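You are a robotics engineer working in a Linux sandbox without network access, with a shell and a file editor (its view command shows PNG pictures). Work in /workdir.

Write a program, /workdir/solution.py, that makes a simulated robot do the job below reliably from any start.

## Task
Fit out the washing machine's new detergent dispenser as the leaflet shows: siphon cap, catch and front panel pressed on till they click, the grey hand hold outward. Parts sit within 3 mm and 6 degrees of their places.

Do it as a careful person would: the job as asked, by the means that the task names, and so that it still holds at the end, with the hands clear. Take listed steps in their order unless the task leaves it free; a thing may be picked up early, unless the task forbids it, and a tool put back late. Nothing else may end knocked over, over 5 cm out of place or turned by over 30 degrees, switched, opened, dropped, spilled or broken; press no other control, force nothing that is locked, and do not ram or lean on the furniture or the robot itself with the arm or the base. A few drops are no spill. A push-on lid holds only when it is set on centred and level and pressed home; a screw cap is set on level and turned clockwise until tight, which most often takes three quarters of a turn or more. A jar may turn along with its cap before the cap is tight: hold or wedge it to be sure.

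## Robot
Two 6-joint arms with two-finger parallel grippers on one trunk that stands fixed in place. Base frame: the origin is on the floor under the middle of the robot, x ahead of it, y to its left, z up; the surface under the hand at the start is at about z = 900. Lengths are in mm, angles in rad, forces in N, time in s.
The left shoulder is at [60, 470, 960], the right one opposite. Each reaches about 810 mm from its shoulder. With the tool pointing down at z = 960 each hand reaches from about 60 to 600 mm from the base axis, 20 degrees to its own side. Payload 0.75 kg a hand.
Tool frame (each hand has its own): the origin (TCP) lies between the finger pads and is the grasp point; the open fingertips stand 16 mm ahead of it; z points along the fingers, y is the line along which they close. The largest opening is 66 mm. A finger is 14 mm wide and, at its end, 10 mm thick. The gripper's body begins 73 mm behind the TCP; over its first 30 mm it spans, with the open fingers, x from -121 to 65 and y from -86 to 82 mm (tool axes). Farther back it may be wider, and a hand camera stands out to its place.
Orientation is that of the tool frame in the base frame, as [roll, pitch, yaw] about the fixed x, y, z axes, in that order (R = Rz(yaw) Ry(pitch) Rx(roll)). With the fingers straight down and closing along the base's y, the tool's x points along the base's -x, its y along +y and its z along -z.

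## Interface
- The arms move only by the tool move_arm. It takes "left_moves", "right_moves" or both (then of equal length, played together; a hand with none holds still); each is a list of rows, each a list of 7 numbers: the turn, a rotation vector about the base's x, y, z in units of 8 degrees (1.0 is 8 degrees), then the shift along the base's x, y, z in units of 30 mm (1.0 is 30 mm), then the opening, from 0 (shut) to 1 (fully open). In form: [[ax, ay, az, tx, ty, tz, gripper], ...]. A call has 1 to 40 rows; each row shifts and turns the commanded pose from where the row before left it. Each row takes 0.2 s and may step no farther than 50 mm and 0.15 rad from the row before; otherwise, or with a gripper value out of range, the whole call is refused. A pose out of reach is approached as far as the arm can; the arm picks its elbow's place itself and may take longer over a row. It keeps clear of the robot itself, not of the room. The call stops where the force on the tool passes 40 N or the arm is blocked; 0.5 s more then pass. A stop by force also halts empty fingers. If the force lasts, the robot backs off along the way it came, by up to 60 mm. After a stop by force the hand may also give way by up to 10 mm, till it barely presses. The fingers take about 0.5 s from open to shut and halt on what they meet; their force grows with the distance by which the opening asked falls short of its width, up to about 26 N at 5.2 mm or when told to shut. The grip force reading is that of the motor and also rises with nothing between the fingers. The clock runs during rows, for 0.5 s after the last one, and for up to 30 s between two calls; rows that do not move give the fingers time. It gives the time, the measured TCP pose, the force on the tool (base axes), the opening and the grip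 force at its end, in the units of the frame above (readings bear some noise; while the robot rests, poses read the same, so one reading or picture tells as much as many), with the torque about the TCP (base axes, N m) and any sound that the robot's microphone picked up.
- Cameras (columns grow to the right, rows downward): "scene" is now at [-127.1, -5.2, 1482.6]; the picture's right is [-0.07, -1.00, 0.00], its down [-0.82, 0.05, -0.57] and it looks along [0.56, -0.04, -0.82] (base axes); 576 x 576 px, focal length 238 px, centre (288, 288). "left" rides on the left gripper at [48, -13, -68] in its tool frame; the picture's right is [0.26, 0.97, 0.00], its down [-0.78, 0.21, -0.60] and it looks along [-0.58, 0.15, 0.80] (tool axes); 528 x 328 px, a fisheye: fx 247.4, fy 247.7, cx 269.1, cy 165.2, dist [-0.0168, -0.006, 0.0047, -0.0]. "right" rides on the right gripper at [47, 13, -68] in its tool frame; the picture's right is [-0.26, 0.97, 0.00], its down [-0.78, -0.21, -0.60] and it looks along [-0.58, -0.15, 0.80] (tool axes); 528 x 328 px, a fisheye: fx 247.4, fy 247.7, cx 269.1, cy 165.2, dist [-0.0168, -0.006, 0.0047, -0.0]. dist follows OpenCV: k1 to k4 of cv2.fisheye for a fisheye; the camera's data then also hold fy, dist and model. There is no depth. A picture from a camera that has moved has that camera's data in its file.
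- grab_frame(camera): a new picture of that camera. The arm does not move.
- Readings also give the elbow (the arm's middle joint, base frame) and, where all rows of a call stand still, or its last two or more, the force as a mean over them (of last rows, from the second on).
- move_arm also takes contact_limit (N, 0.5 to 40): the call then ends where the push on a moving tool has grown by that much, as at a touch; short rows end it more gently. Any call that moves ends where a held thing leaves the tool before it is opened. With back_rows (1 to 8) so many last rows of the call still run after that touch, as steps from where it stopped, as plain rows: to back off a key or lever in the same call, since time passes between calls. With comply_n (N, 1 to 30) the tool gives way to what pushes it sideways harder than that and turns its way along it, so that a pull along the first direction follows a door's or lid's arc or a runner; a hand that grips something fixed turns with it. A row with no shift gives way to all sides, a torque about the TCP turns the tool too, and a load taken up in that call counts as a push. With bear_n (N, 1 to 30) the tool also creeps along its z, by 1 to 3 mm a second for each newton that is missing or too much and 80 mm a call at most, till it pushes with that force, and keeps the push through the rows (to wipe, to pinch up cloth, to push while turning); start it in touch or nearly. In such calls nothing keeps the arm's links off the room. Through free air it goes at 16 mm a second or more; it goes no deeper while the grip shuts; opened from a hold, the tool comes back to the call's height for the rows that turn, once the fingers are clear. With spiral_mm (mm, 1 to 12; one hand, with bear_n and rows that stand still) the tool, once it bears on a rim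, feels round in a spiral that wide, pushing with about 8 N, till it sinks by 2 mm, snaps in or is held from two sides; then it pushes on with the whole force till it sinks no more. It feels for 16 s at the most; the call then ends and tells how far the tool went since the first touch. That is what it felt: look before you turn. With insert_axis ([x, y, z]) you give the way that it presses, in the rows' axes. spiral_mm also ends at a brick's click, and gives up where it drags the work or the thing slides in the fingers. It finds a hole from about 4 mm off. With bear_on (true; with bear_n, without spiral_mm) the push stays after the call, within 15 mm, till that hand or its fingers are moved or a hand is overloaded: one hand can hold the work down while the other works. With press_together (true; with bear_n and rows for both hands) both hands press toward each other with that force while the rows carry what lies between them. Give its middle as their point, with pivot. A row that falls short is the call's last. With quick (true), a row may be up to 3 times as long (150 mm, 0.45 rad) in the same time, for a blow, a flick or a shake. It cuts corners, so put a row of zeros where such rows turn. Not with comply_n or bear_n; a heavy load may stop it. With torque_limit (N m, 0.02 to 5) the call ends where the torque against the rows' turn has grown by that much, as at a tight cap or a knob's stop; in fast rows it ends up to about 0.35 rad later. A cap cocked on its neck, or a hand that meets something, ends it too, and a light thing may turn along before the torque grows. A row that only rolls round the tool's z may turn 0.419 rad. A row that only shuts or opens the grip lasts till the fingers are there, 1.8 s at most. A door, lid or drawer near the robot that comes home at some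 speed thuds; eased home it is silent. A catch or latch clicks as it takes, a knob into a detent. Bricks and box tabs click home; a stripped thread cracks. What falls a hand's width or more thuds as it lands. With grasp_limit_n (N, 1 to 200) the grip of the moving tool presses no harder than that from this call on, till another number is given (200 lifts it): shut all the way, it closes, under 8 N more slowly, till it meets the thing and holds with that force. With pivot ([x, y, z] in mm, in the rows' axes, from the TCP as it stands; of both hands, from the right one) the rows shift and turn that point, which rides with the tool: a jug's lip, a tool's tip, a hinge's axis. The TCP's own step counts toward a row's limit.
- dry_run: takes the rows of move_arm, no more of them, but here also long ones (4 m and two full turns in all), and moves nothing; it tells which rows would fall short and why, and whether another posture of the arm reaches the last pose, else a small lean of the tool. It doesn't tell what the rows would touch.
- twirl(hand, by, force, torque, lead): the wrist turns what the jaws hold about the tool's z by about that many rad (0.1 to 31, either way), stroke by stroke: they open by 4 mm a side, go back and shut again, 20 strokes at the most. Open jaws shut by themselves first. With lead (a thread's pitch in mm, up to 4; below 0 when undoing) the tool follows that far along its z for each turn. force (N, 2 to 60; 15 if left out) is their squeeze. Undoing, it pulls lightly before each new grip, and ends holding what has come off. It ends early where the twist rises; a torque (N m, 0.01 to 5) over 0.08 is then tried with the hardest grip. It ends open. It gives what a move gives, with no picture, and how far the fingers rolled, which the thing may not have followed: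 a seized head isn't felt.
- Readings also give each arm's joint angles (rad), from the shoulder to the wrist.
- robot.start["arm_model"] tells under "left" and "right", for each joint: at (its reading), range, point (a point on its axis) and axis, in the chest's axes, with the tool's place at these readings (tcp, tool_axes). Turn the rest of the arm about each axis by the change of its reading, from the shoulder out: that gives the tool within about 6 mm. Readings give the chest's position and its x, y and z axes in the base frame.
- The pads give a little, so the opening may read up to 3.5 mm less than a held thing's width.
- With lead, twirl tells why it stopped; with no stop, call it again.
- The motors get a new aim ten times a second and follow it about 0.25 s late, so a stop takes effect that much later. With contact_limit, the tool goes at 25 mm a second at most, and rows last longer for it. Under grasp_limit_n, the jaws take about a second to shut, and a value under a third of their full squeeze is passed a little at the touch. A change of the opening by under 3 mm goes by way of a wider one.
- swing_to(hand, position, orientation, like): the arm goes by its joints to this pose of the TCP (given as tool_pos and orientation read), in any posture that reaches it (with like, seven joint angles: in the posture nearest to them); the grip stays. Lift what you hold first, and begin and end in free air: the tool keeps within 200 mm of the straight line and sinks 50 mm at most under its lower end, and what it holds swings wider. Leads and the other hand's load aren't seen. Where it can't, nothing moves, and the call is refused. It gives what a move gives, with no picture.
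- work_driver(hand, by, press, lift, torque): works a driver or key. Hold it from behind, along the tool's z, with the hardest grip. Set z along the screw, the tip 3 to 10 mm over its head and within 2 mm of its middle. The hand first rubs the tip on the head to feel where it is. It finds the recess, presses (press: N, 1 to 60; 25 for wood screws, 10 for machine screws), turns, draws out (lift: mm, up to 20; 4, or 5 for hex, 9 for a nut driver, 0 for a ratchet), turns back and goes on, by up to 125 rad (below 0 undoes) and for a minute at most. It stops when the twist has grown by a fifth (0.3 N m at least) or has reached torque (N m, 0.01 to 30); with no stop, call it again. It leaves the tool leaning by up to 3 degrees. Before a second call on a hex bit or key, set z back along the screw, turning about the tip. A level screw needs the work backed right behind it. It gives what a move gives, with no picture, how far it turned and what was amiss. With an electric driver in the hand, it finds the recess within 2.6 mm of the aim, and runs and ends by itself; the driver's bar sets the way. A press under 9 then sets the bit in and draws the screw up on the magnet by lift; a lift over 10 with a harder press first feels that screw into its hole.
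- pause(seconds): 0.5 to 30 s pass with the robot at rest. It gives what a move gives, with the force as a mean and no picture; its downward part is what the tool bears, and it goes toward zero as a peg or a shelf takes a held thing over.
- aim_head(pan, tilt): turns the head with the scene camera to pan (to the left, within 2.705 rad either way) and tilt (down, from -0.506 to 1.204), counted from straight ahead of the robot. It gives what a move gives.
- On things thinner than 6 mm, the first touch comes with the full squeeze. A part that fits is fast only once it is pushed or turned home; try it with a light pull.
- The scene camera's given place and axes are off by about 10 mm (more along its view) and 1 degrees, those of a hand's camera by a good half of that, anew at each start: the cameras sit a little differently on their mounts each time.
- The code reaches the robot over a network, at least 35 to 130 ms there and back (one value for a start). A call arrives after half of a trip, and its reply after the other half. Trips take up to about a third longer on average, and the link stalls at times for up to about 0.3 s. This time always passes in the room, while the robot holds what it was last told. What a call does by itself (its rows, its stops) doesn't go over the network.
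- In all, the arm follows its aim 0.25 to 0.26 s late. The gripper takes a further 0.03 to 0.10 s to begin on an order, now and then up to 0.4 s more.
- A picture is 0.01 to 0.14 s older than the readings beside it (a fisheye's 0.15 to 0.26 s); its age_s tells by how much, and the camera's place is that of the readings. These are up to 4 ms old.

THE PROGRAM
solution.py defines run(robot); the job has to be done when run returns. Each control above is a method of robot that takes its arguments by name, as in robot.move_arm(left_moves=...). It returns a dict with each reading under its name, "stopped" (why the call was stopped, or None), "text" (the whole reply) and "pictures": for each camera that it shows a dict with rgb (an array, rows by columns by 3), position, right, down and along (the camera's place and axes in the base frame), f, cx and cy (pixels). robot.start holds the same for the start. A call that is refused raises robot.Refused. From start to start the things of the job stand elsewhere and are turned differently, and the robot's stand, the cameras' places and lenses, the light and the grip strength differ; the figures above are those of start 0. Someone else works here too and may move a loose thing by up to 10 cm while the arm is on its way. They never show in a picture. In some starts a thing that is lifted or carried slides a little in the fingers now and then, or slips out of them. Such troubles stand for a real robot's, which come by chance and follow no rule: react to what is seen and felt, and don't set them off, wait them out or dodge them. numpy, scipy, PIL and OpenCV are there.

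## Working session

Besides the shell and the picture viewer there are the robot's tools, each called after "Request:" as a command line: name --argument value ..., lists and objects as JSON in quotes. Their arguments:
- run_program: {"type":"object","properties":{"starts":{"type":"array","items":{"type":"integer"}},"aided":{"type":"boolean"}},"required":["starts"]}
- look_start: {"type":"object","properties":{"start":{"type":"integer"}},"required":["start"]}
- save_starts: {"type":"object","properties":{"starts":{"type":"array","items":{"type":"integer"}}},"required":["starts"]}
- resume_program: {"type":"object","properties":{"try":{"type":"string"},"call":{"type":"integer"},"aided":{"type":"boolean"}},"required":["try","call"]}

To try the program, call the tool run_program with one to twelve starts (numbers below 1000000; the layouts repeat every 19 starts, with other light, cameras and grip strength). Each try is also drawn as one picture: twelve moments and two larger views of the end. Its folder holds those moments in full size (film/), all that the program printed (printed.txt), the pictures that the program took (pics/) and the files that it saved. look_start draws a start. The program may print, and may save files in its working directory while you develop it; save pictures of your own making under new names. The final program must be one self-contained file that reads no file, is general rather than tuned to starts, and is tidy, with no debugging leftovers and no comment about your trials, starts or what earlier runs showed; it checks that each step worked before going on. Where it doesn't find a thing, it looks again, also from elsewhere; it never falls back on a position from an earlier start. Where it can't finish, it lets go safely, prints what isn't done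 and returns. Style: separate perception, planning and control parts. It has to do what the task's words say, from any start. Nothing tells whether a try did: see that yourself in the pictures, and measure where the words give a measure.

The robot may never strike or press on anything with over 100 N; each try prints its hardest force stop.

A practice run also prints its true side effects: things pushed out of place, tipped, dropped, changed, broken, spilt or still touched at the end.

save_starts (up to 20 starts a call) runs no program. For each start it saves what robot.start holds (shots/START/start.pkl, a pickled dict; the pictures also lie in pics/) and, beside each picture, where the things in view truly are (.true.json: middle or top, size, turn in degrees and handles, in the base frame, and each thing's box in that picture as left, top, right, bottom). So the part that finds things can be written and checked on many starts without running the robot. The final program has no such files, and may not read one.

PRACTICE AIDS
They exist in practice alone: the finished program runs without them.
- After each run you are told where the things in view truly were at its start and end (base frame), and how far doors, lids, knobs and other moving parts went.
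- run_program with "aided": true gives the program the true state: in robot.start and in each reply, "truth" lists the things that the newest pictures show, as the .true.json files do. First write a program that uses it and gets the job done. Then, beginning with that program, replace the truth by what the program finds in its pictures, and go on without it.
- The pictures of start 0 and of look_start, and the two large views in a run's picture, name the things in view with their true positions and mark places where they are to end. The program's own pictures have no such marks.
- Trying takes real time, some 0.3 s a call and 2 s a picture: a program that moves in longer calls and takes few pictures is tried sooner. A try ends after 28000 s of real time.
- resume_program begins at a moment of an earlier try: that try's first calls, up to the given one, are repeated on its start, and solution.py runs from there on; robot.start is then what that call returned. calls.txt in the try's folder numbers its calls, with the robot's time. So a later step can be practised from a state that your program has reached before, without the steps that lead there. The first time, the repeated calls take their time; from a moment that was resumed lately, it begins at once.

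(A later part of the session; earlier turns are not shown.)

```bash
cd /workdir && ls src dev old && wc -l src/*.py && cat src/a_geometry.py src/b_robot.py src/c_things.py
```

```text
dev:
_all.py
ba.py
ba2.py
bench.sh
build.py
c1.py
calls.py
core.py
counters
crop.py
d1.py
d2.py
d3.py
d4.py
dfit.pkl
disp_ba2.pkl
disp_views.pkl
entry.py
entry2.py
entry3.py
f1.py
f2.py
f3.py
fing.py
fp.py
g1.py
g10.py
g11.py
g12.py
g13.py
g14.py
g2.py
g3.py
g4.py
g5.py
g6.py
g7.py
g8.py
g9.py
geo0.py
harness.py
held1.py
held2.py
held3.py
jam.py
jam2.py
job1.py
job1r.py
job2r.py
job3.py
job4.py
job5.py
job6.py
job7.py
job8.py
job9.py
k1.py
k2.py
m1.py
m2.py
m3.py
m4.py
m5.py
m6.py
maps.py
mkc.py
mkc2.py
off1.py
p1.py
p2.py
p3.py
p4.py
p5.py
par.sh
parts.py
pics.py
poses.pkl
rel.py
replay.py
runs1.txt
s1.py
scenes
scn.py
sheet.py
sim_entry.py
slides.py
st.py
summ.py
sv.py
t1.py
t2.py
tab.py
tools.py
v1.py
vis0.py
vis1.py
vis2.py
xlib.py
xparts.py
z1.py

old:
a_base.py
b_shape.py
dev_020.py
final_033.py
final_036.py
final_041.py
src_020
src_031
src_033
src_036
src_041

src:
a_geometry.py
b_robot.py
c_things.py
d_pictures.py
e_world.py
f_counter.py
g_motion.py
h_task.py
i_arms.py
j_skills.py
k_hands.py
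l_job.py
   255 src/a_geometry.py
   131 src/b_robot.py
    69 src/c_things.py
   255 src/d_pictures.py
   371 src/e_world.py
    66 src/f_counter.py
   148 src/g_motion.py
   333 src/h_task.py
   145 src/i_arms.py
   132 src/j_skills.py
   234 src/k_hands.py
    97 src/l_job.py
  2236 total
"""Fit out a detergent dispenser with its flap, siphon cap, cover, catch and front panel.

Lengths are in mm and angles in rad. A pose is a 4 x 4 matrix, in the base frame
unless its name says otherwise; a step is a shift and a rotation vector. The file
has four parts: geometry, perception, planning and control.
"""
import contextlib
import functools
import itertools
import re
from dataclasses import dataclass, replace

import cv2
import numpy as np
from scipy.ndimage import distance_transform_edt
from scipy.sparse.csgraph import dijkstra
from scipy.spatial import ConvexHull
from scipy.spatial.transform import Rotation

# =============================================================================
# Geometry: poses and shapes
# =============================================================================
X, Y, Z = np.eye(3)
DEG = np.pi / 180
COUNTER = 900.0


def turn(vector):
    return cv2.Rodrigues(np.asarray(vector, float))[0]


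def pose(position=(0, 0, 0), rotation=np.eye(3)):
    position = np.asarray(position, float)
    result = np.zeros(np.broadcast_shapes(position.shape[:-1], rotation.shape[:-2]) + (4, 4))
    result[..., :3, :3], result[..., :3, 3], result[..., 3, 3] = rotation, position, 1
    return result


def about(axis, angle):
    """Rotation matrices about a unit axis, for any array of angles."""
    angle = np.asarray(angle, float)[..., None, None]
    cross = np.cross(np.eye(3), axis)
    return np.eye(3) + np.sin(angle) * cross + (1 - np.cos(angle)) * (cross @ cross)


def on_counter(x, y, yaw):
    x, y, yaw = np.broadcast_arrays(x, y, yaw)
    return pose(np.stack([x, y, np.full(x.shape, COUNTER)], -1), about(Z, yaw))


def inverse(frame):
    back = np.swapaxes(frame[..., :3, :3], -1, -2)
    return pose(-(back @ frame[..., :3, 3:])[..., 0], back)


def apply(frame, points):
    """Points (a single one, or rows of them) carried by one frame or by many."""
    points = np.asarray(points, float)
    origin = frame[..., :3, 3] if points.ndim == 1 else frame[..., None, :3, 3]
    return points @ np.swapaxes(frame[..., :3, :3], -1, -2) + origin


def nudged(frame, step):
    """The frame shifted by step[:3] and turned about its own origin by step[3:]."""
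    return pose(frame[:3, 3] + step[:3], turn(step[3:]) @ frame[:3, :3])


def step_between(start, end):
    rotation = Rotation.from_matrix(end[:3, :3] @ start[:3, :3].T)
    return np.r_[end[:3, 3] - start[:3, 3], rotation.as_rotvec()]


def between(start, end, count):
    """So many poses on the straight way from start to end, both included."""
    step = step_between(start, end)
    return np.array([nudged(start, step * share) for share in np.linspace(0, 1, count)])


def shifted(frame, shift):
    return pose(frame[..., :3, 3] + shift, frame[..., :3, :3])


def yaw_of(frame):
    return np.arctan2(frame[..., 1, 0], frame[..., 0, 0])


def wrapped(angle):
    return (angle + np.pi) % (2 * np.pi) - np.pi


def length(vectors):
    return np.sqrt((vectors * vectors).sum(-1))


def unit(vectors):
    return vectors / (length(vectors)[..., None] + 1e-12)


def spread(shift, angle):
    """Covariance of a pose from the standard deviations of its shift and turn."""
    return np.diag(np.r_[np.broadcast_to(shift, 3), np.broadcast_to(angle, 3)] ** 2)


def levered_spread(covariance, lever):
    """The covariance of a pose that rides at the end of a lever on a pose with this one."""
    carry = np.eye(6)
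    carry[:3, 3:] = np.cross(lever, np.eye(3))
    return carry @ covariance @ carry.T


def turned_spread(covariance, frame):
    both = np.kron(np.eye(2), frame[:3, :3])
    return both @ covariance @ both.T


@dataclass
class Edges:
    """Points on the outlines of a shape, as one eye sees them."""
    point: np.ndarray
    tangent: np.ndarray
    inward: np.ndarray
    outermost: np.ndarray  # nothing of the shape lies behind it
    of_top: np.ndarray  # it bounds a face that looks up

    def __len__(self):
        return len(self.point)

    def __getitem__(self, chosen):
        return Edges(*(column[chosen] for column in vars(self).values()))


class Shape:
    """A union of boxes (x0, x1, y0, y1, z0, z1, rounding) and upright
    cylinders (x, y, radius, z0, z1, rounding)."""

    def __init__(self, boxes=(), cylinders=(), spacing=1.5):
        self.boxes = np.array(boxes, float).reshape(-1, 7)
        self.cylinders = np.array(cylinders, float).reshape(-1, 6)
        self.spacing = spacing
        self.low, self.high = self.boxes[:, 0:6:2], self.boxes[:, 1:6:2]
        rows = [edge for box in self.boxes for edge in self._box_edges(box)]
        rows += [edge for cylinder in self.cylinders for edge in self._rims(cylinder)]
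        point, tangent, first, second, rounding = (np.concatenate(a) for a in zip(*rows))
        keep = np.all([self.distance(point + 0.3 * (a * first + b * second)) > 0
                       for a, b in ((1, -1), (-1, 1), (1, 1))], axis=0)
        self.point, self.tangent, self.first, self.second, self.rounding = (
            a[keep] for a in (point, tangent, first, second, rounding))
        self.bounds = np.array([self.point.min(0), self.point.max(0)])
        self.middle = self.bounds.mean(0)
        self.radius = length(self.bounds[1] - self.middle)
        self.corners = np.array(list(itertools.product(*self.bounds.T)))
        self.outline = self.point[ConvexHull(self.point).vertices]
        self.balls = np.pad(self.samples(int(12 + self.radius / 2)), ((0, 0), (0, 1)))

    def _stations(self, start, end):
        count = max(1, round((end - start) / self.spacing))
        return start + (np.arange(count) + 0.5) * (end - start) / count

    def _box_edges(self, box):
        limits, rounding = box[:6].reshape(3, 2), box[6]
        for along, (a, b) in enumerate(((1, 2), (2, 0), (0, 1))):
            stations = self._stations(limits[along, 0] + rounding, limits[along, 1] - rounding)
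            for i, j in itertools.product((0, 1), repeat=2):
                point = np.zeros((len(stations), 3))
                point[:, along], point[:, a], point[:, b] = stations, limits[a, i], limits[b, j]
                axes = np.eye(3)[[along, a, b]] * [[1], [2 * i - 1], [2 * j - 1]]
                yield (point, *(np.tile(axis, (len(point), 1)) for axis in axes),
                       np.full(len(point), rounding))

    def _rims(self, cylinder):
        x, y, radius, bottom, top, rounding = cylinder
        angle = self._stations(0, 2 * np.pi * radius) / radius
        outward = np.c_[np.cos(angle), np.sin(angle), 0 * angle]
        for height, side in ((bottom, -1), (top, 1)):
            yield (outward * radius + (x, y, height), np.cross(Z, outward), outward,
                   np.tile(side * Z, (len(angle), 1)), np.full(len(angle), rounding))

    def samples(self, count, inset=0.0):
        """So many points on the edges, far apart, drawn into the shape by inset."""
        chosen, gap = [], length(self.point - self.middle)
        for _ in range(count):
            chosen.append(gap.argmax())
            distance = length(self.point - self.point[chosen[-1]])
            gap = np.minimum(gap, distance) if len(chosen) > 1 else distance
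        return (self.point - inset * (self.first + self.second))[chosen]

    def distance(self, points):
        """How far the points lie outside the shape (below zero inside)."""
        points = points[:, None]
        x, y, radius, bottom, top, _ = self.cylinders.T
        radial = np.hypot(points[..., 0] - x, points[..., 1] - y) - radius
        axial = np.maximum(bottom - points[..., 2], points[..., 2] - top)
        beyond = np.concatenate([np.maximum(self.low - points, points - self.high),
                                 np.stack([radial, axial, np.full_like(axial, -1e3)], -1)], 1)
        return (length(np.maximum(beyond, 0)) + np.minimum(beyond.max(-1), 0)).min(1)

    def crosses(self, starts, ends, margin=0.0):
        """Which of the straight lines from starts to ends pass through the shape."""
        ray = ends - starts
        ray[np.abs(ray) < 1e-9] = 1e-9
        a = (self.low - margin - starts[:, None]) / ray[:, None]
        b = (self.high + margin - starts[:, None]) / ray[:, None]
        enter, leave = np.minimum(a, b).max(-1), np.maximum(a, b).min(-1)
        crossed = (np.maximum(enter, 0) < np.minimum(leave, 1)).any(1)
        for x, y, radius, bottom, top, _ in self.cylinders:
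            offset, flat = starts[:, :2] - (x, y), ray[:, :2]
            caps = (np.array([bottom - margin, top + margin]) - starts[:, 2:]) / ray[:, 2:]
            first, last = np.maximum(caps.min(1), 0), np.minimum(caps.max(1), 1)
            nearest = np.clip(-(offset * flat).sum(1) / (flat * flat).sum(1), first, last)
            crossed |= (first < last) & (length(offset + nearest[:, None] * flat) < radius + margin)
        return crossed

    def _outlines(self, eye):
        """All outlines for an eye, hidden ones too, and beside each a point just outside."""
        sight = unit(eye - self.point)
        faces_1, faces_2 = (sight * self.first).sum(1) > 0, (sight * self.second).sum(1) > 0
        corner = self.first + self.second
        across = unit(np.cross(self.tangent, sight))
        across *= np.sign((across * corner).sum(1))[:, None]
        of_top = np.where(faces_1, self.first[:, 2], self.second[:, 2]) > 0.5
        columns = (self.point + self.rounding[:, None] * (across - corner), self.tangent, -across,
                   of_top, self.point + 0.2 * across)
        rows = [[column[faces_1 != faces_2] for column in columns]]
        for x, y, radius, bottom, top, rounding in self.cylinders:
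            height = self._stations(bottom + rounding, top - rounding)[:, None]
            bearing = np.arctan2(eye[1] - y, eye[0] - x)
            opening = np.arccos(min(1, radius / np.hypot(eye[0] - x, eye[1] - y)))
            for angle in (bearing - opening, bearing + opening):
                outward = np.array([np.cos(angle), np.sin(angle), 0]) + 0 * height
                side = outward * radius + (x, y, 0) + height * Z
                rows.append((side, Z + 0 * side, -outward, np.zeros(len(side), bool),
                             side + 0.2 * outward))
        return [np.concatenate(column) for column in zip(*rows)]

    def edges_from(self, eye):
        point, tangent, inward, of_top, beside = self._outlines(eye)
        behind = beside + unit(beside - eye) * 2 * self.radius
        edges = Edges(point, tangent, inward, ~self.crosses(beside, behind), of_top)
        return edges[~self.crosses(beside, eye + 0 * beside)]


class Hull:
    """The convex hull of some points."""

    def __init__(self, points):
        self.planes = np.unique(ConvexHull(points).equations.round(5), axis=0)

    def crosses(self, starts, ends, margin=0.0):
        normal, offset = self.planes[:, :3].T, self.planes[:, 3]
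        outside, rate = starts @ normal + offset - margin, (ends - starts) @ normal
        reach = -outside / np.where(np.abs(rate) < 1e-9, 1e-9, rate)
        enter = np.where(rate < 0, reach, 0).max(1)
        return np.maximum(enter, 0) < np.minimum(np.where(rate >= 0, reach, 1).min(1), 1)


# =============================================================================
# Geometry: the robot
# =============================================================================
HANDS = ("left", "right")
OTHER = {"left": "right", "right": "left"}
SHOULDER = {"left": np.array([60.0, 470.0, 960.0]), "right": np.array([60.0, -470.0, 960.0])}
UPPER_ARM, FOREARM, HAND_LENGTH = np.array([60.0, 0.0, 300.0]), 300.0, 200.0
JOINT_LOW = np.array([-1.6, -1.2, 0.50, -1.5, 0.30, -2.85])
JOINT_HIGH = np.array([1.6, 1.15, 2.85, 1.5, 2.10, 2.85])
FULLY_OPEN = 66.0
DOWN = np.diag([-1.0, 1.0, -1.0])
TIP_X = 2.7  # the middle of the fingertips, along the tool's x
PAD = np.array([2.0, 0.0, 9.0])  # where the fingers hold, in the tool frame


def chain(hand, joints):
    """Tool pose, elbow and wrist for one set of joint angles or for many."""
    q = np.moveaxis(np.asarray(joints, float), -1, 0)
    swing = about(Z, q[0])
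    elbow = SHOULDER[hand] + swing @ about(Y, q[1]) @ UPPER_ARM
    forearm = swing @ about(Y, q[1] + q[2])
    wrist = elbow + forearm[..., 2] * FOREARM
    rotation = forearm @ about(Z, q[3]) @ about(Y, q[4]) @ about(Z, q[5])
    return pose(wrist + rotation[..., 2] * HAND_LENGTH, rotation), elbow, wrist


def tool_at(hand, joints):
    return chain(hand, joints)[0]


def joints_for(hand, tool):
    """Elbow-up joint angles; for a pose out of reach the arm comes out straight."""
    wrist = tool[..., :3, 3] - tool[..., :3, 2] * HAND_LENGTH - SHOULDER[hand]
    upper, kink = length(UPPER_ARM), np.arctan2(UPPER_ARM[0], UPPER_ARM[2])
    cosine = (length(wrist) ** 2 - upper ** 2 - FOREARM ** 2) / (2 * upper * FOREARM)
    bend = np.arccos(np.clip(cosine, -1, 1))
    swing = np.arctan2(wrist[..., 1], wrist[..., 0])
    pitch = (np.arctan2(length(wrist[..., :2]), wrist[..., 2])
             - np.arctan2(FOREARM * np.sin(bend), upper + FOREARM * np.cos(bend)))
    rest = about(Y, -pitch - bend) @ about(Z, -swing) @ tool[..., :3, :3]
    return np.stack([swing, pitch - kink, bend + kink,
                     np.arctan2(rest[..., 1, 2], rest[..., 0, 2]),
                     np.arccos(np.clip(rest[..., 2, 2], -1, 1)),
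                     np.arctan2(rest[..., 2, 1], -rest[..., 2, 0])], -1)


def room_in(joints):
    """How far the joint nearest to the end of its working range is from it."""
    return np.minimum(joints - JOINT_LOW, JOINT_HIGH - joints).min(-1)


def jacobian(hand, joints):
    tools = tool_at(hand, joints + 1e-5 * np.eye(7, 6, -1))
    return np.array([step_between(tools[0], tool) for tool in tools[1:]]).T / 1e-5


def nod_step(hand, tool, rise):
    """The change of the joint angles by which the shoulder alone raises the tool so much."""
    return np.eye(6)[1] * rise / jacobian(hand, joints_for(hand, tool))[2, 1]


def _finger_hulls():
    """One finger, with y counted outward from its pad."""
    wedge = [(x, y, 16) for x in (-4.85, 4.85) for y in (0, 2.3)]
    wedge += [(17, 5.4, -40), (16.3, 25, -39), (-26, 5.9, -45), (-26, 22, -45)]
    root = [(x, y, z) for x, z in ((17, -39), (-26, -44), (-33, -66), (17, -76), (-33, -76))
            for y in (0.097 * (16 - z), 27)]
    knuckle = [(14.5 + 10.5 * np.cos(a), y, 10.5 * np.sin(a) - 52)
               for a in np.arange(12) * np.pi / 6 for y in (6, 26.5)]
    return [Hull(np.array(points) + TIP_X * X) for points in (wedge, root, knuckle)]


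FINGER = _finger_hulls()
HAND_BODY = Shape([(-45, 32, -88, 88, -108, -75, 0), (-123, -30, -30, 30, -130, -90, 0)],
                  [(0, 0, 42, -240, -100, 0)], spacing=20)


def hand_hides(points, eye, opening, margin, body=True):
    """Which points a hand hides from an eye, all in its tool frame."""
    eye = eye + 0 * points
    hidden = HAND_BODY.crosses(points, eye, margin) if body else np.zeros(len(points), bool)
    for side, hull in itertools.product((-1, 1), FINGER):
        ends = [a * (1, side, 1) - opening / 2 * Y for a in (points, eye)]
        hidden |= hull.crosses(*ends, margin)
    return hidden


def finger_edges(opening):
    """The outlines of both fingers that their own camera sees."""
    rows = []
    for side in (-1, 1):
        corners = np.array([(4.85, 0, 16), (-4.85, 0, 16), (-26.06, 5.75, -45),
                            (4.85, 2.3, 16), (13.3, 19.09, -24.5)])
        corners = (corners + (TIP_X, opening / 2, 0)) * (1, side, 1)
        for a, b, inward, count in ((0, 1, -Z, 10), (3, 4, -side * Y, 40), (1, 2, X, 40)):
            share = (np.arange(count)[:, None] + 0.5) / count
            along = corners[b] - corners[a]
            rows.append((corners[a] + share * along, unit(along) + 0 * share, inward + 0 * share,
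                         np.ones(count, bool), np.zeros(count, bool)))
    return Edges(*(np.concatenate(column) for column in zip(*rows)))


def hand_balls(opening):
    """Balls (x, y, z, radius) that fill a hand, in its tool frame."""
    balls = []
    for z, radius in ((11, 5), (3, 5), (-5, 6), (-14, 7), (-26, 9), (-40, 12), (-58, 14)):
        front, back = max(7, 4.85 + 0.22 * (16 - z)), min(-7, -4.85 - 0.35 * (16 - z))
        y = opening / 2 + max(radius, 2.3 + 0.41 * (16 - max(z, -42)) - radius * 0.9)
        balls += [(x + TIP_X, side * y, z, radius) for side in (-1, 1)
                  for x in np.linspace(back + radius, front - radius, 2)]
    balls += [(x, y, -92, 22) for x in (-24, 12) for y in np.linspace(-68, 68, 5)]
    balls += [(46, 0, -90, 22), (-62, 0, -108, 28), (-98, 0, -108, 28)]
    balls += [(0, 0, z, 44) for z in (-135, -170, -205)]
    return np.array(balls, float)


def carried(frame, balls):
    """Balls (x, y, z, radius) carried by one frame or by many."""
    middles = apply(frame, balls[:, :3])
    return np.concatenate([middles, balls[:, 3:] + 0 * middles[..., :1]], -1)


def arm_balls(hand, joints, tool_balls):
    """Balls that fill an arm and what its tool carries, for each set of joint angles."""
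    tool, elbow, wrist = chain(hand, joints)
    links = np.stack([a + (b - a) * share for a, b in ((SHOULDER[hand], elbow), (elbow, wrist))
                      for share in (0.3, 0.45, 0.6, 0.8, 1.0)], -2)
    links = np.concatenate([links, np.full(links.shape[:-1] + (1,), 42.0)], -1)
    return np.concatenate([carried(tool, tool_balls), links], -2)


# =============================================================================
# Geometry: the things of the job
# =============================================================================
@dataclass(frozen=True, eq=False)
class Kind:
    """What is known of a thing beforehand. Its frame stands on the middle of its foot."""
    name: str
    colour: str
    shape: Shape
    holds: tuple = ()  # places for the pads: x, y, z and the way they close, in degrees from x
    width: float = 0.0  # between the pads
    turns: tuple = (0, 180)  # turns about its z, in degrees, that leave it the same
    seat: tuple = None  # its place in the dispenser's frame
    entry: float = 0.0  # how far over its seat it first meets the dispenser
    clicks: bool = False
    regrip: float = 0.0  # how much higher it may have to be held to be pressed home
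    rest: float = 0.0  # how far over the counter it waits

    def __repr__(self):
        return self.name


def _dispenser_shape():
    boxes = [(-92, 118, -70, 70, 0.8, 4, 0), (-118, -91, -50, 50, 0.8, 6, 0)]
    boxes += [(x, x + 3.2, -70, 70, 1, 46, 0.5) for x in (-92, 114.8)]
    boxes += [(-92, 118, y, y + 3.2, 1, 46, 0.5) for y in (-70, -14, 36.9, 66.8)]
    # Guide ribs for the flap, end ribs and ledges for the cover.
    boxes += [(x, x + 3, y, y + 7, 2, 44.8, 0) for x in (27.8, 35.1) for y in (-68.3, -19.4)]
    boxes += [(x, x + 2.5, y, y + 5, 2, 44.8, 0) for x in (-75.5, 9.2) for y in (-12, 33)]
    boxes += [(-74, 10, y, y + 4.8, 2, 34, 0) for y in (-12, 33.2)]
    # Block and post for the catch, tongue for the panel.
    boxes += [(77, 99, 39, 69, 2, 40, 0), (82, 94, 49.5, 57.5, 30, 51, 1.3),
              (-111, -105, -30, 30, 2, 35.5, 1.1)]
    return Shape(boxes, [(81, 13.4, 5.1, 2, 40.5, 1.7), (81, 13.4, 9.5, 2, 10, 0)], spacing=2.5)


DISPENSER = Kind(
    "dispenser", "white", _dispenser_shape(), turns=(0,), width=3,
    holds=(*((x, -68.5, 38, 90) for x in (-55, -15, 60, 98)), (60, -12.5, 38, 90), (98, -12.5, 38, 90),
           *((x, 68.5, 38, 90) for x in (-55, -5, 45)), (-90.5, -40, 38, 0), (116.5, -40, 38, 0)))
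FLAP = Kind(
    "flap", "blue",
    Shape([(-1.6, 1.6, -25.8, 25.8, 0, 40.2, 0.3), (-4.9, 4.9, -13.7, 13.7, 39.7, 60, 1.6)]),
    holds=((0, 0, 45, 0),), width=10, seat=(33, -40.3, 4), entry=42, rest=6)
CAP = Kind(
    "siphon cap", "blue",
    Shape(cylinders=[(0, 0, 9.6, 0, 52.3, 3)]),
    holds=((0, 0, 38, 0),), width=18.7, turns=tuple(range(0, 360, 30)),
    seat=(81, 13.5, 10), entry=30.5, clicks=True, regrip=4)
COVER = Kind(
    "cover", "purple",
    Shape([(-40.2, 40.2, -23.3, 23.3, 0, 4.3, 0.3), (-15.2, 15.2, -5, 5, 1, 27.7, 1.5)]),
    holds=((0, 0, 15, 90),), width=10, seat=(-32, 13.4, 34), entry=12)
CATCH = Kind(
    "catch", "green",
    Shape([(-10, 10, -8.3, 8.3, 0, 18.3, 0.3), (-17, 17, -8.2, 8.2, 18, 22.4, 1)]),
    holds=((0, 0, 14, 90),), width=17, seat=(88, 53.5, 40), entry=11, clicks=True, regrip=3.5)
PANEL = Kind(
    "front panel", "white",
    Shape([(-9.5, 9.5, -80, 80, 0, 67.7, 0.7), (-16.5, -8, -49, 49, 44, 60, 2.5)], spacing=2.5),
    holds=((-3.5, 0, 45, 0),), width=26, turns=(0,),
    seat=(-108, 0, 6), entry=29.5, clicks=True, regrip=9)
STAND = Kind(
    "flap stand", "white",
    Shape([(-22, 22, -35, 35, 0, 6, 0.5), (2, 5, -29, 29, 1, 22, 0.3), (-5, -2, -29, 29, 1, 22, 0.3)]))
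PARTS = (FLAP, CAP, COVER, CATCH, PANEL)  # in the leaflet's order
KINDS = (DISPENSER, PANEL, COVER, CATCH, CAP, FLAP)  # the plainest to see first
```

```bash
cd /workdir && cat src/e_world.py src/g_motion.py
```

```text
# =============================================================================
# Perception: what is where
# =============================================================================
JOINT_ERROR = np.diag((np.array([1.2, 1.0, 1.0, 2.0, 1.5, 2.0]) * DEG) ** 2)
PLAY = spread(1.3, 0.45 * DEG)  # what the joints' errors leave unexplained, anew in each posture
VIEW_NOISE = spread(0.25, 0.15 * DEG)
WORK_AREA = ((230, 700), (-900, 420))
HELD_DOUBT = spread((0.7, 0.7, 1.0), 1.2 * DEG)  # at the pads, in the tool's axes
SLID_DOUBT = spread((3, 0.7, 5), np.array([1.2, 10, 1.2]) * DEG)
PIVOT = 8 * DEG
SEATED_DOUBT = spread(2, 3 * DEG)
PUSHED_DOUBT = spread((2.5, 2.5, 0), (0, 0, 1.5 * DEG))
TOUCHED_DOUBT = PUSHED_DOUBT / 8


def found_doubt(kind):
    """The doubt in the place of a thing that was just found or set down on the counter."""
    aside = 5 + kind.shape.radius / 12
    return spread((aside, aside, 0.4), np.array([0.4, 0.4, 8]) * DEG)


def round_about(place, reach):
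    """The area of the counter within reach of a place."""
    return tuple((middle - reach, middle + reach) for middle in place[:2, 3])


class Belief:
    """A joint Gaussian over small corrections, in named blocks of six numbers."""

    def __init__(self, names):
        self.block = {name: np.arange(6 * i, 6 * i + 6) for i, name in enumerate(names)}
        self.mean = np.zeros(6 * len(names))
        self.covariance = np.zeros((len(self.mean), len(self.mean)))

    def __getitem__(self, name):
        return self.mean[self.block[name]]

    def set(self, name, step):
        self.mean[self.block[name]] = step

    def fade(self, name, covariance, keep=0.0):
        """Keep only a share of what is known of a block and add new doubt."""
        block = self.block[name]
        self.mean[block] *= keep
        self.covariance[block] *= keep
        self.covariance[:, block] *= keep
        self.covariance[np.ix_(block, block)] += covariance

    def predict(self, function, names):
        """The pose that a function of these blocks gives, its covariance and its slopes."""
        value, slopes = function(), np.zeros((6, len(self.mean)))
        for index in np.concatenate([self.block[name] for name in names]):
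            self.mean[index] += 1e-5
            slopes[:, index] = step_between(value, function()) / 1e-5
            self.mean[index] -= 1e-5
        return value, slopes @ self.covariance @ slopes.T + VIEW_NOISE, slopes

    def learn(self, guess, prior, slopes, match):
        """Go by a match. After a poor one, which may be wrong, part of the doubt stays."""
        gain = self.covariance @ slopes.T @ np.linalg.inv(prior)
        trust = ramp(match.quality, 0.3, SURE_FIT)
        self.mean += gain @ step_between(guess, match.place)
        self.covariance -= trust * gain @ (prior - match.covariance) @ gain.T


@dataclass
class Thing:
    parent: object  # None for the counter, a hand's name, or the dispenser
    anchor: np.ndarray  # its pose in the parent's frame, before the belief's correction
    seen: int = 0  # close looks that agreed since it was last moved


class World:
    """The true poses of hands, cameras and things, learnt from readings and pictures."""

    def __init__(self, start):
        self.belief = Belief([(what, hand) for what in ("joints", "play", "mount") for hand in HANDS]
                             + ["scene", STAND, *KINDS])
        self.things, self.reading, self.opening, self.mount = {}, {}, {}, {}
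        self.lost = dict.fromkeys(KINDS, WORK_AREA)  # what has to be searched for, and where
        self.met = set()  # what has been seen from close by
        self.wood = {camera: [] for camera in (*HANDS, "scene")}
        self.finger_looks = dict.fromkeys(HANDS, 0)
        self.scene, self.time = None, 0.0
        self.feel(start)
        for hand in HANDS:
            camera = Picture(hand, start["pictures"][hand]).read_pose
            self.mount[hand] = inverse(self.reading[hand]) @ camera
            self.belief.fade(("joints", hand), JOINT_ERROR)
            self.belief.fade(("play", hand), PLAY)
            self.belief.fade(("mount", hand),
                             turned_spread(spread((5, 5, 10), 0.5 * DEG), self.mount[hand]))

    # ---- Poses
    def true_tool(self, hand, reading):
        joints = joints_for(hand, reading)
        return nudged(tool_at(hand, joints + self.belief["joints", hand]), self.belief["play", hand])

    def reading_for(self, hand, tool):
        """What the arm reads when its tool truly has this pose."""
        joints = joints_for(hand, nudged(tool, -self.belief["play", hand]))
        return tool_at(hand, joints - self.belief["joints", hand])

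    def tool(self, hand):
        return self.true_tool(hand, self.reading[hand])

    def camera(self, name):
        if name == "scene":
            return nudged(self.scene, self.belief["scene"])
        return self.tool(name) @ nudged(self.mount[name], self.belief["mount", name])

    def local(self, kind):
        """A thing's pose in its parent's frame."""
        return nudged(self.things[kind].anchor, self.belief[kind])

    def place(self, kind):
        parent = self.things[kind].parent
        if parent is None:
            return self.local(kind)
        return (self.tool(parent) if parent in HANDS else self.place(parent)) @ self.local(kind)

    def _blocks(self, item):
        """The blocks of the belief that the pose of a camera or a thing depends on."""
        if item in HANDS:
            return [("joints", item), ("play", item), ("mount", item)]
        if item in self.things:
            return [item] + self._blocks(self.things[item].parent)
        return [] if item is None else [item]

    # ---- Events
    def feel(self, reply):
        """Take in the readings of a reply."""
        self.time = reply["time_s"]
        for hand in HANDS:
            rotation = Rotation.from_euler("xyz", reply[f"{hand}_orientation"]).as_matrix()
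            self._read(hand, pose(reply[f"{hand}_tool_pos"], rotation))
            self.opening[hand] = reply[f"{hand}_opening"]

    def _read(self, hand, reading):
        if hand in self.reading:
            step = step_between(self.reading[hand], reading)
            keep = np.exp(-(length(step[:3]) + 200 * length(step[3:])) / 120)
            self.belief.fade(("play", hand), (1 - keep ** 2) * PLAY, keep)
            self.belief.fade(("joints", hand), (1 - keep) * 0.002 * JOINT_ERROR, 1.0)
        self.reading[hand] = reading

    def put(self, kind, parent, anchor, doubt):
        """Start afresh with a thing; the doubt is given in the parent's axes."""
        self.things[kind] = Thing(parent, anchor)
        self.belief.fade(kind, doubt)

    def loosen(self, kind, doubt):
        self.belief.fade(kind, doubt, keep=1.0)

    def attach(self, kind, hand, grip):
        """The fingers have shut on a thing: it lies square between the pads."""
        planned = inverse(grip)
        strayed = step_between(planned, inverse(self.tool(hand)) @ self.place(kind))
        self.put(kind, hand, nudged(planned, strayed * (1, 0, 1, 0, 1, 0)), HELD_DOUBT)

    def detach(self, kind, seat=None):
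        """A thing was let go, on the counter or at a seat in the dispenser's frame."""
        if seat is None:
            place = self.place(kind)
            self.put(kind, None, on_counter(*place[:2, 3], yaw_of(place)), found_doubt(kind))
        else:
            self.put(kind, DISPENSER, seat, SEATED_DOUBT)
            self.loosen(DISPENSER, PUSHED_DOUBT)

    def forget(self, kind):
        """A thing is not where it was. It is kept in mind only for what sits in it."""
        self.lost[kind] = round_about(self.place(kind), 220) if kind in self.met else WORK_AREA
        if self.held_by(kind) is None:
            del self.things[kind]

    def held_by(self, holder):
        return next((kind for kind, thing in self.things.items() if thing.parent == holder), None)

    # ---- Looking
    def develop(self, camera, data):
        """Make a picture ready for use."""
        picture = Picture(camera, data)
        if camera != "scene":
            self._read(camera, picture.read_pose @ inverse(self.mount[camera]))
        elif self.scene is None or length(step_between(self.scene, picture.read_pose)[3:]) > 0.01:
            self.scene = picture.read_pose
            self.belief.fade("scene", turned_spread(spread((8, 8, 15), DEG), self.scene))
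        picture.balance(self._wood_tint(picture))
        if camera != "scene" and self.finger_looks[camera] < 3 and self.opening[camera] > 60:
            self._see_fingers(picture)
        return picture

    def _wood_tint(self, picture):
        """The wood is the warmest common tint among all that this camera saw of the counter."""
        spots = on_counter(*np.meshgrid(np.arange(380, 700, 12), np.arange(-800, 400, 12)), 0)
        spots = apply(inverse(self.camera(picture.name)), spots[..., :3, 3].reshape(-1, 3))
        pixels = picture.project(spots)
        pixels = pixels[picture.shows(pixels) & (picture.read(picture.shade, pixels) > 0.5)]
        self.wood[picture.name].append(picture.read(picture.tint, pixels))
        tints = np.concatenate(self.wood[picture.name])
        tints = tints[np.abs(tints[:, 1]) < 0.2]
        if len(tints) < 50:
            return -WHITE_TINT
        return np.median(tints[tints[:, 0] < np.percentile(tints[:, 0], 15) + 0.08], axis=0)

    def _see_fingers(self, picture):
        """Learn how the camera sits on its hand from the outline of the fingers."""
        hand = picture.name
        guess, prior, slopes = self.belief.predict(
            lambda: inverse(nudged(self.mount[hand], self.belief["mount", hand])), [("mount", hand)])
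        edges = finger_edges(self.opening[hand])
        match = match_shape(picture, lambda _: edges, "dark", guess, prior, effort=12)
        if match.quality > 0.65:
            self.belief.learn(guess, prior, slopes, match)
            self.finger_looks[hand] += 1

    def hidden(self, camera, eye, points, but, tool=None):
        """Which points the hands and all things but one hide from a camera at eye.
        With tool, the camera's own hand is taken to stand there."""
        hidden = np.zeros(len(points), bool)
        for hand in HANDS:
            own = hand == camera
            to_tool = inverse(tool if own and tool is not None else self.tool(hand))
            holds = but in self.things and self.things[but].parent == hand
            hidden |= hand_hides(apply(to_tool, points), apply(to_tool, eye), self.opening[hand],
                                 0.6 if own else 1.0 if holds else 4.0, body=not own)
        for kind in self.things.keys() - {but}:
            ends = apply(inverse(self.place(kind)), np.vstack([eye, points]))
            hidden |= kind.shape.crosses(ends[1:], ends[0] + 0 * points, 0.5)
        return hidden

    def _edges(self, picture, kind, place):
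        """The edges that a picture should show of a thing at a place before its camera."""
        camera = self.camera(picture.name)
        edges = kind.shape.edges_from(inverse(place)[:3, 3])
        points = apply(place, edges.point)
        apart = kind.shape.spacing * picture.focal[0] / length(points)
        stations = np.floor(np.cumsum(np.minimum(apart / 2.5, 1)))
        keep = (np.diff(stations, prepend=-1) > 0) & picture.shows(picture.project(points), -20)
        edges, points = edges[keep], apply(camera, points[keep])
        return edges[~self.hidden(picture.name, camera[:3, 3], points, kind)]

    def _fit(self, picture, kind, guess, prior):
        return match_shape(picture, functools.partial(self._edges, picture, kind), kind.colour,
                           guess, prior)

    def _match(self, picture, kind):
        """Fit a thing near where it is believed to be; also gives what learn needs."""
        blocks = dict.fromkeys(self._blocks(picture.name) + self._blocks(kind))
        guess, prior, slopes = self.belief.predict(
            lambda: inverse(self.camera(picture.name)) @ self.place(kind), blocks)
        return guess, prior, slopes, self._fit(picture, kind, guess, prior)

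    def follow_held(self, picture, kind):
        """See how a part lies in the fingers now; False if it isn't there. Each look starts
        from how it was gripped or last slid, as the same view again tells nothing new."""
        thing = self.things[kind]
        from_tool = inverse(self.camera(picture.name)) @ self.tool(thing.parent)

        def fit(doubt):
            prior = turned_spread(levered_spread(doubt, thing.anchor[:3, 3] - PAD), from_tool)
            return self._fit(picture, kind, from_tool @ thing.anchor, prior)

        match = fit(HELD_DOUBT)
        if match.merit < 0.8 or match.surprise > 5:
            slid, middle = fit(SLID_DOUBT), kind.shape.bounds.mean(0)
            way = length(apply(slid.place, middle) - apply(match.place, middle))
            say('slid?', kind, round(match.merit, 2), round(slid.merit, 2), round(way, 1))  #DEV
            if slid.merit > max(match.merit + 0.03 + 0.006 * way, GOOD_FIT):
                match, thing.anchor = slid, inverse(from_tool) @ slid.place
        self.belief.set(kind, step_between(thing.anchor, inverse(from_tool) @ match.place))
        self.last=match  #DEV
        return match.merit > 0.7 * GOOD_FIT

    def has_pivoted(self, picture, kind):
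        """Whether a held part is seen to have turned in the fingers; only then is that believed."""
        thing, before = self.things[kind], self.local(kind)
        kept = thing.anchor, self.belief[kind]
        seen = self.follow_held(picture, kind)
        say('pivot', kind, seen, round(self.last.merit, 2), step_between(before, self.local(kind)) * K6)  #DEV
        if seen and length(step_between(before, self.local(kind))[3:]) > PIVOT:
            return True
        thing.anchor = kept[0]
        self.belief.set(kind, kept[1])
        return False

    def _hand_hold(self, picture, match):
        camera = self.camera(picture.name)
        return hand_hold_agrees(picture, match.place, lambda points: self.hidden(
            picture.name, camera[:3, 3], apply(camera, points), PANEL))

    def in_sight(self, picture, kind):
        """The share of a thing that a picture should show from close by."""
        camera = self.camera(picture.name)
        points = apply(self.place(kind), kind.shape.point[::len(kind.shape.point) // 40])
        seen = apply(inverse(camera), points)
        shown = picture.shows(picture.project(seen)) & (length(seen) < 250 + 2 * kind.shape.radius)
        return (shown & ~self.hidden(picture.name, camera[:3, 3], points, kind)).mean()

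    def track(self, picture, kind):
        """Correct the belief by a thing, if it is about where it is believed to be."""
        thing = self.things[kind]
        if thing.parent in HANDS and kind is not DISPENSER:
            return self.follow_held(picture, kind)
        *prediction, match = self._match(picture, kind)
        found = match.merit > GOOD_FIT and match.count >= 15 and match.surprise < 28
        if kind is PANEL and thing.parent is None and self._hand_hold(picture, match) < -0.45:
            found = False
        if found:
            self.belief.learn(*prediction, match)
            if picture.name in HANDS:
                thing.seen += 1
                self.met.add(kind)
        return found

    def locate(self, picture, kind):
        """Track a thing, or search round its place if that fails or it was not yet seen closely."""
        thing = self.things[kind]
        if thing.parent is not None:
            return self.track(picture, kind)
        if thing.seen and self.track(picture, kind):
            return True
        return self.find(picture, kind, round_about(self.place(kind), 140))

    def find(self, picture, kind, area):
        """Search an area of the counter for a thing, wherever it was believed to be."""
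        from_base = inverse(self.camera(picture.name))
        ignored = picture.share["dark"] > 0.5
        for other in self.things.keys() - {kind, STAND}:
            if other.colour == kind.colour:
                ignored |= picture.cover(apply(from_base @ self.place(other), other.shape.outline), 2)
        top, best = 0, self._snapshot()
        before = self.place(kind) if kind in self.things else np.zeros((4, 4))
        places = likely_places(picture, from_base, kind, pose(kind.rest * Z), area, ignored)
        for place, flip in itertools.product(places, (0,) if 180 in kind.turns else (0, np.pi)):
            self.put(kind, None, place @ pose(rotation=about(Z, flip)), found_doubt(kind))
            self._stand_under(kind)
            match = self._match(picture, kind)[-1]
            rating = match.merit + picture.filling(
                apply(match.place, kind.shape.outline), kind.colour, ignored)
            if kind is PANEL:
                rating += 0.3 * self._hand_hold(picture, match)
            rating += 0.08 * self.place(kind)[:3, 0] @ before[:3, 0] * (180 not in kind.turns)
            if rating > top and match.merit > (0.2 if picture.name == "scene" else GOOD_FIT):
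                top, best = rating, self._snapshot()
        self.things, self.belief.mean, self.belief.covariance = best
        if top:
            self.lost.pop(kind, None)
            self.track(picture, kind)
            self._stand_under(kind)
        return top > 0

    def adjust_scene(self, picture, rough):
        """Learn how the head's camera sits from things that it showed at rough places, now
        that they have been seen closely. One that seems to have been moved is left out."""
        shifts = {kind: (self.place(kind) - place)[:3, 3] for kind, place in rough.items()
                  if kind in KINDS and kind in self.things and self.things[kind].seen}
        for kind, shift in shifts.items():
            if length(shift - np.median(list(shifts.values()), axis=0)) < 30:
                self.track(picture, kind)

    def _snapshot(self):
        return dict(self.things), self.belief.mean.copy(), self.belief.covariance.copy()

    def _stand_under(self, kind):
        """A flap that is upright on the counter is in its stand."""
        if kind is FLAP:
            place = self.place(FLAP)
            self.put(STAND, None, on_counter(*place[:2, 3], yaw_of(place)), found_doubt(STAND))


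# =============================================================================
# Planning: free room, ways and viewpoints
# =============================================================================
ARM_MARGIN = 25.0
WAY_MARGIN, LEAST_MARGIN = 22.0, 4.0  # wanted and needed on a way


def gaps_to(kind, place, balls):
    """How far each ball stays from a thing at a place."""
    points, radii = apply(inverse(place), balls[..., :3]), balls[..., 3]
    distance = length(points - np.clip(points, *kind.shape.bounds))
    near = distance - radii < 20
    distance[near] = kind.shape.distance(points[near])
    return distance - radii


class Obstacles:
    """All that a hand must keep clear of, as it stands now."""

    def __init__(self, world, counter, hand, without=(), other_arm=True):
        self.counter, self.hand = counter, hand
        self.held = [kind for kind, thing in world.things.items() if thing.parent == hand]
        self.things = {kind: world.place(kind) for kind in world.things
                       if kind not in (*self.held, *without)}
        self.tool_balls = np.vstack([hand_balls(world.opening[hand])] + [
            carried(world.local(kind), kind.shape.balls) for kind in self.held])
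        other = OTHER[hand]
        self.arm = np.zeros((0, 4))
        if other_arm:
            self.keep_from(other, world.tool(other), world.opening[other])

    def keep_from(self, hand, tool, opening):
        self.arm = np.vstack([self.arm, arm_balls(hand, joints_for(hand, tool), hand_balls(opening))])

    def gaps(self, balls):
        """For each obstacle, how far sets of balls stay from it."""
        middles, radii = balls[..., :3], balls[..., 3]
        over = np.maximum(middles[..., 2] - COUNTER, self.counter.edge - 30 - middles[..., 0])
        gaps = {"counter": over - radii,
                "clutter": self.counter.distance(middles) - radii - self.counter.margin}
        gaps.update({kind: gaps_to(kind, place, balls) for kind, place in self.things.items()})
        if len(self.arm):
            apart = length(middles[..., None, :] - self.arm[:, :3]) - self.arm[:, 3]
            gaps["arm"] = apart.min(-1) - radii - ARM_MARGIN
        return {obstacle: gap.min(-1) for obstacle, gap in gaps.items()}

    def clearance(self, joints):
        """How far the arm and its load stay from everything, for each set of joint angles."""
        return np.min(list(self.gaps(arm_balls(self.hand, joints, self.tool_balls)).values()), 0)


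def drawn_in(hand, joints, radius=110.0, height=1120.0):
    """The arm drawn back near its shoulder, with the same swing and roll and the tool down."""
    tool = pose(SHOULDER[hand] * (1, 1, 0) + about(Z, joints[0]) @ (radius, 0, height),
                about(Z, joints[0]) @ DOWN)
    return np.r_[joints_for(hand, tool)[:5], joints[5]]


def parked(hand, joints):
    return drawn_in(hand, np.r_[-0.35 if hand == "right" else 0, 0, 0, 0, 0, joints[5]])


def overhead(hand, tool, rise):
    """Joint angles with the tool so much higher, and nearer to the shoulder if it must be."""
    inward = unit((SHOULDER[hand] - tool[:3, 3]) * (1, 1, 0))
    joints = joints_for(hand, shifted(tool, rise * Z + np.arange(0, 120, 10)[:, None] * inward))
    return joints[np.argmax(joints[:, 2] > min(0.9, joints_for(hand, tool)[2]) - 0.05)]


def joint_distance(start, end):
    return length((end - start) * (1, 1, 1, 0.4, 0.4, 0.2))


def joint_line(start, end):
    return np.linspace(start, end, 2 + int(joint_distance(start, end) / 0.04))


def stops_near(hand, joints):
    """Joint angles worth passing through on the way from or to these."""
    tool = tool_at(hand, joints)
    stops = [joints_for(hand, shifted(tool, rise * Z)) for rise in (35, 80)]
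    stops += [joints + lift * np.array([0, -1, 0.4, 0, 0.3, 0]) for lift in (0.15, 0.4)]
    stops += [drawn_in(hand, joints, radius) for radius in (110, 220, 330)]
    swings = np.array([0, -0.3, 0.3])[:, None, None] * np.eye(6)[0]
    return (stops + swings).reshape(-1, 6)


def find_way(obstacles, start, goal):
    """Corners of a short way in joint space from start to goal that keeps as well clear of
    everything as it can, or None if each way would touch something."""
    hand, ends = obstacles.hand, np.array([start, goal])
    at_ends = obstacles.clearance(ends)
    least = min(LEAST_MARGIN, at_ends.min() - 3)
    stops = np.vstack([stops_near(hand, end) for end in ends])
    stops = np.vstack([ends, stops[(room_in(stops) > -0.05) & (obstacles.clearance(stops) > least)]])
    costs = 0.1 + joint_distance(stops[:, None], stops)
    checked = set()
    while True:
        before = dijkstra(costs, indices=0, return_predecessors=True)[1]
        if before[1] < 0:
            return None
        way = [1]
        while way[0]:
            way.insert(0, before[way[0]])
        legs = set(zip(way, way[1:])) - checked
        if not legs:
            return stops[way]
        checked |= legs
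        for leg in legs:
            line = joint_line(*stops[list(leg)])
            room = obstacles.clearance(line)
            wanted = np.minimum((at_ends + 60 * joint_distance(line[:, None], ends)).min(1), WAY_MARGIN)
            tight = 0.005 * (np.maximum(wanted - room, 0) ** 2).sum()
            costs[leg] += tight if room.min() > least else np.inf


def viewpoints(world, hand, target, distances, rises):
    """Tool poses in reach from which a hand's camera has the target in view."""
    bearing, rise, distance, lean, aside = (a.ravel() for a in np.meshgrid(
        np.arange(-180, 180, 15) * DEG, np.array(rises) * DEG, distances,
        np.array([-20, 0, 20, 40, 60]) * DEG, np.array([-25, 0, 25]) * DEG))
    sight = (about(Z, bearing) @ about(Y, rise))[..., 0]
    rotation = about(Z, bearing + aside) @ about(Y, -lean) @ DOWN
    eyes = target - sight * distance[:, None]
    tools = pose(eyes - rotation @ world.mount[hand][:3, 3], rotation)
    seen = apply(inverse(tools @ world.mount[hand]), target)
    off_middle = length(seen[:, :2] / seen[:, 2:] / (0.7, 0.4))
    room = room_in(joints_for(hand, tools))
    keep = (room > 0.1) & (seen[:, 2] > 0) & (off_middle < 1)
    return tools[keep], (0.3 * off_middle ** 2 + 0.03 / room)[keep]


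def find_view(world, obstacles, points, distances, rises, margin):
    """The way to a clear pose from which a hand sees these points best, or None."""
    hand = obstacles.hand
    start = joints_for(hand, world.tool(hand))
    tools, costs = viewpoints(world, hand, points.mean(0), distances, rises)
    joints = joints_for(hand, tools)
    eyes = apply(tools, world.mount[hand][:3, 3])
    costs += 0.1 * length(joints - start)
    clear = np.flatnonzero(obstacles.clearance(joints) > margin)
    best = clear[np.argsort(costs[clear])][:60]
    for index in best:
        costs[index] += 4 * world.hidden(hand, eyes[index], points, None, tools[index]).mean()
    ways = (find_way(obstacles, start, joints[index]) for index in best[np.argsort(costs[best])][:6])
    return next((way for way in ways if way is not None), None)
```

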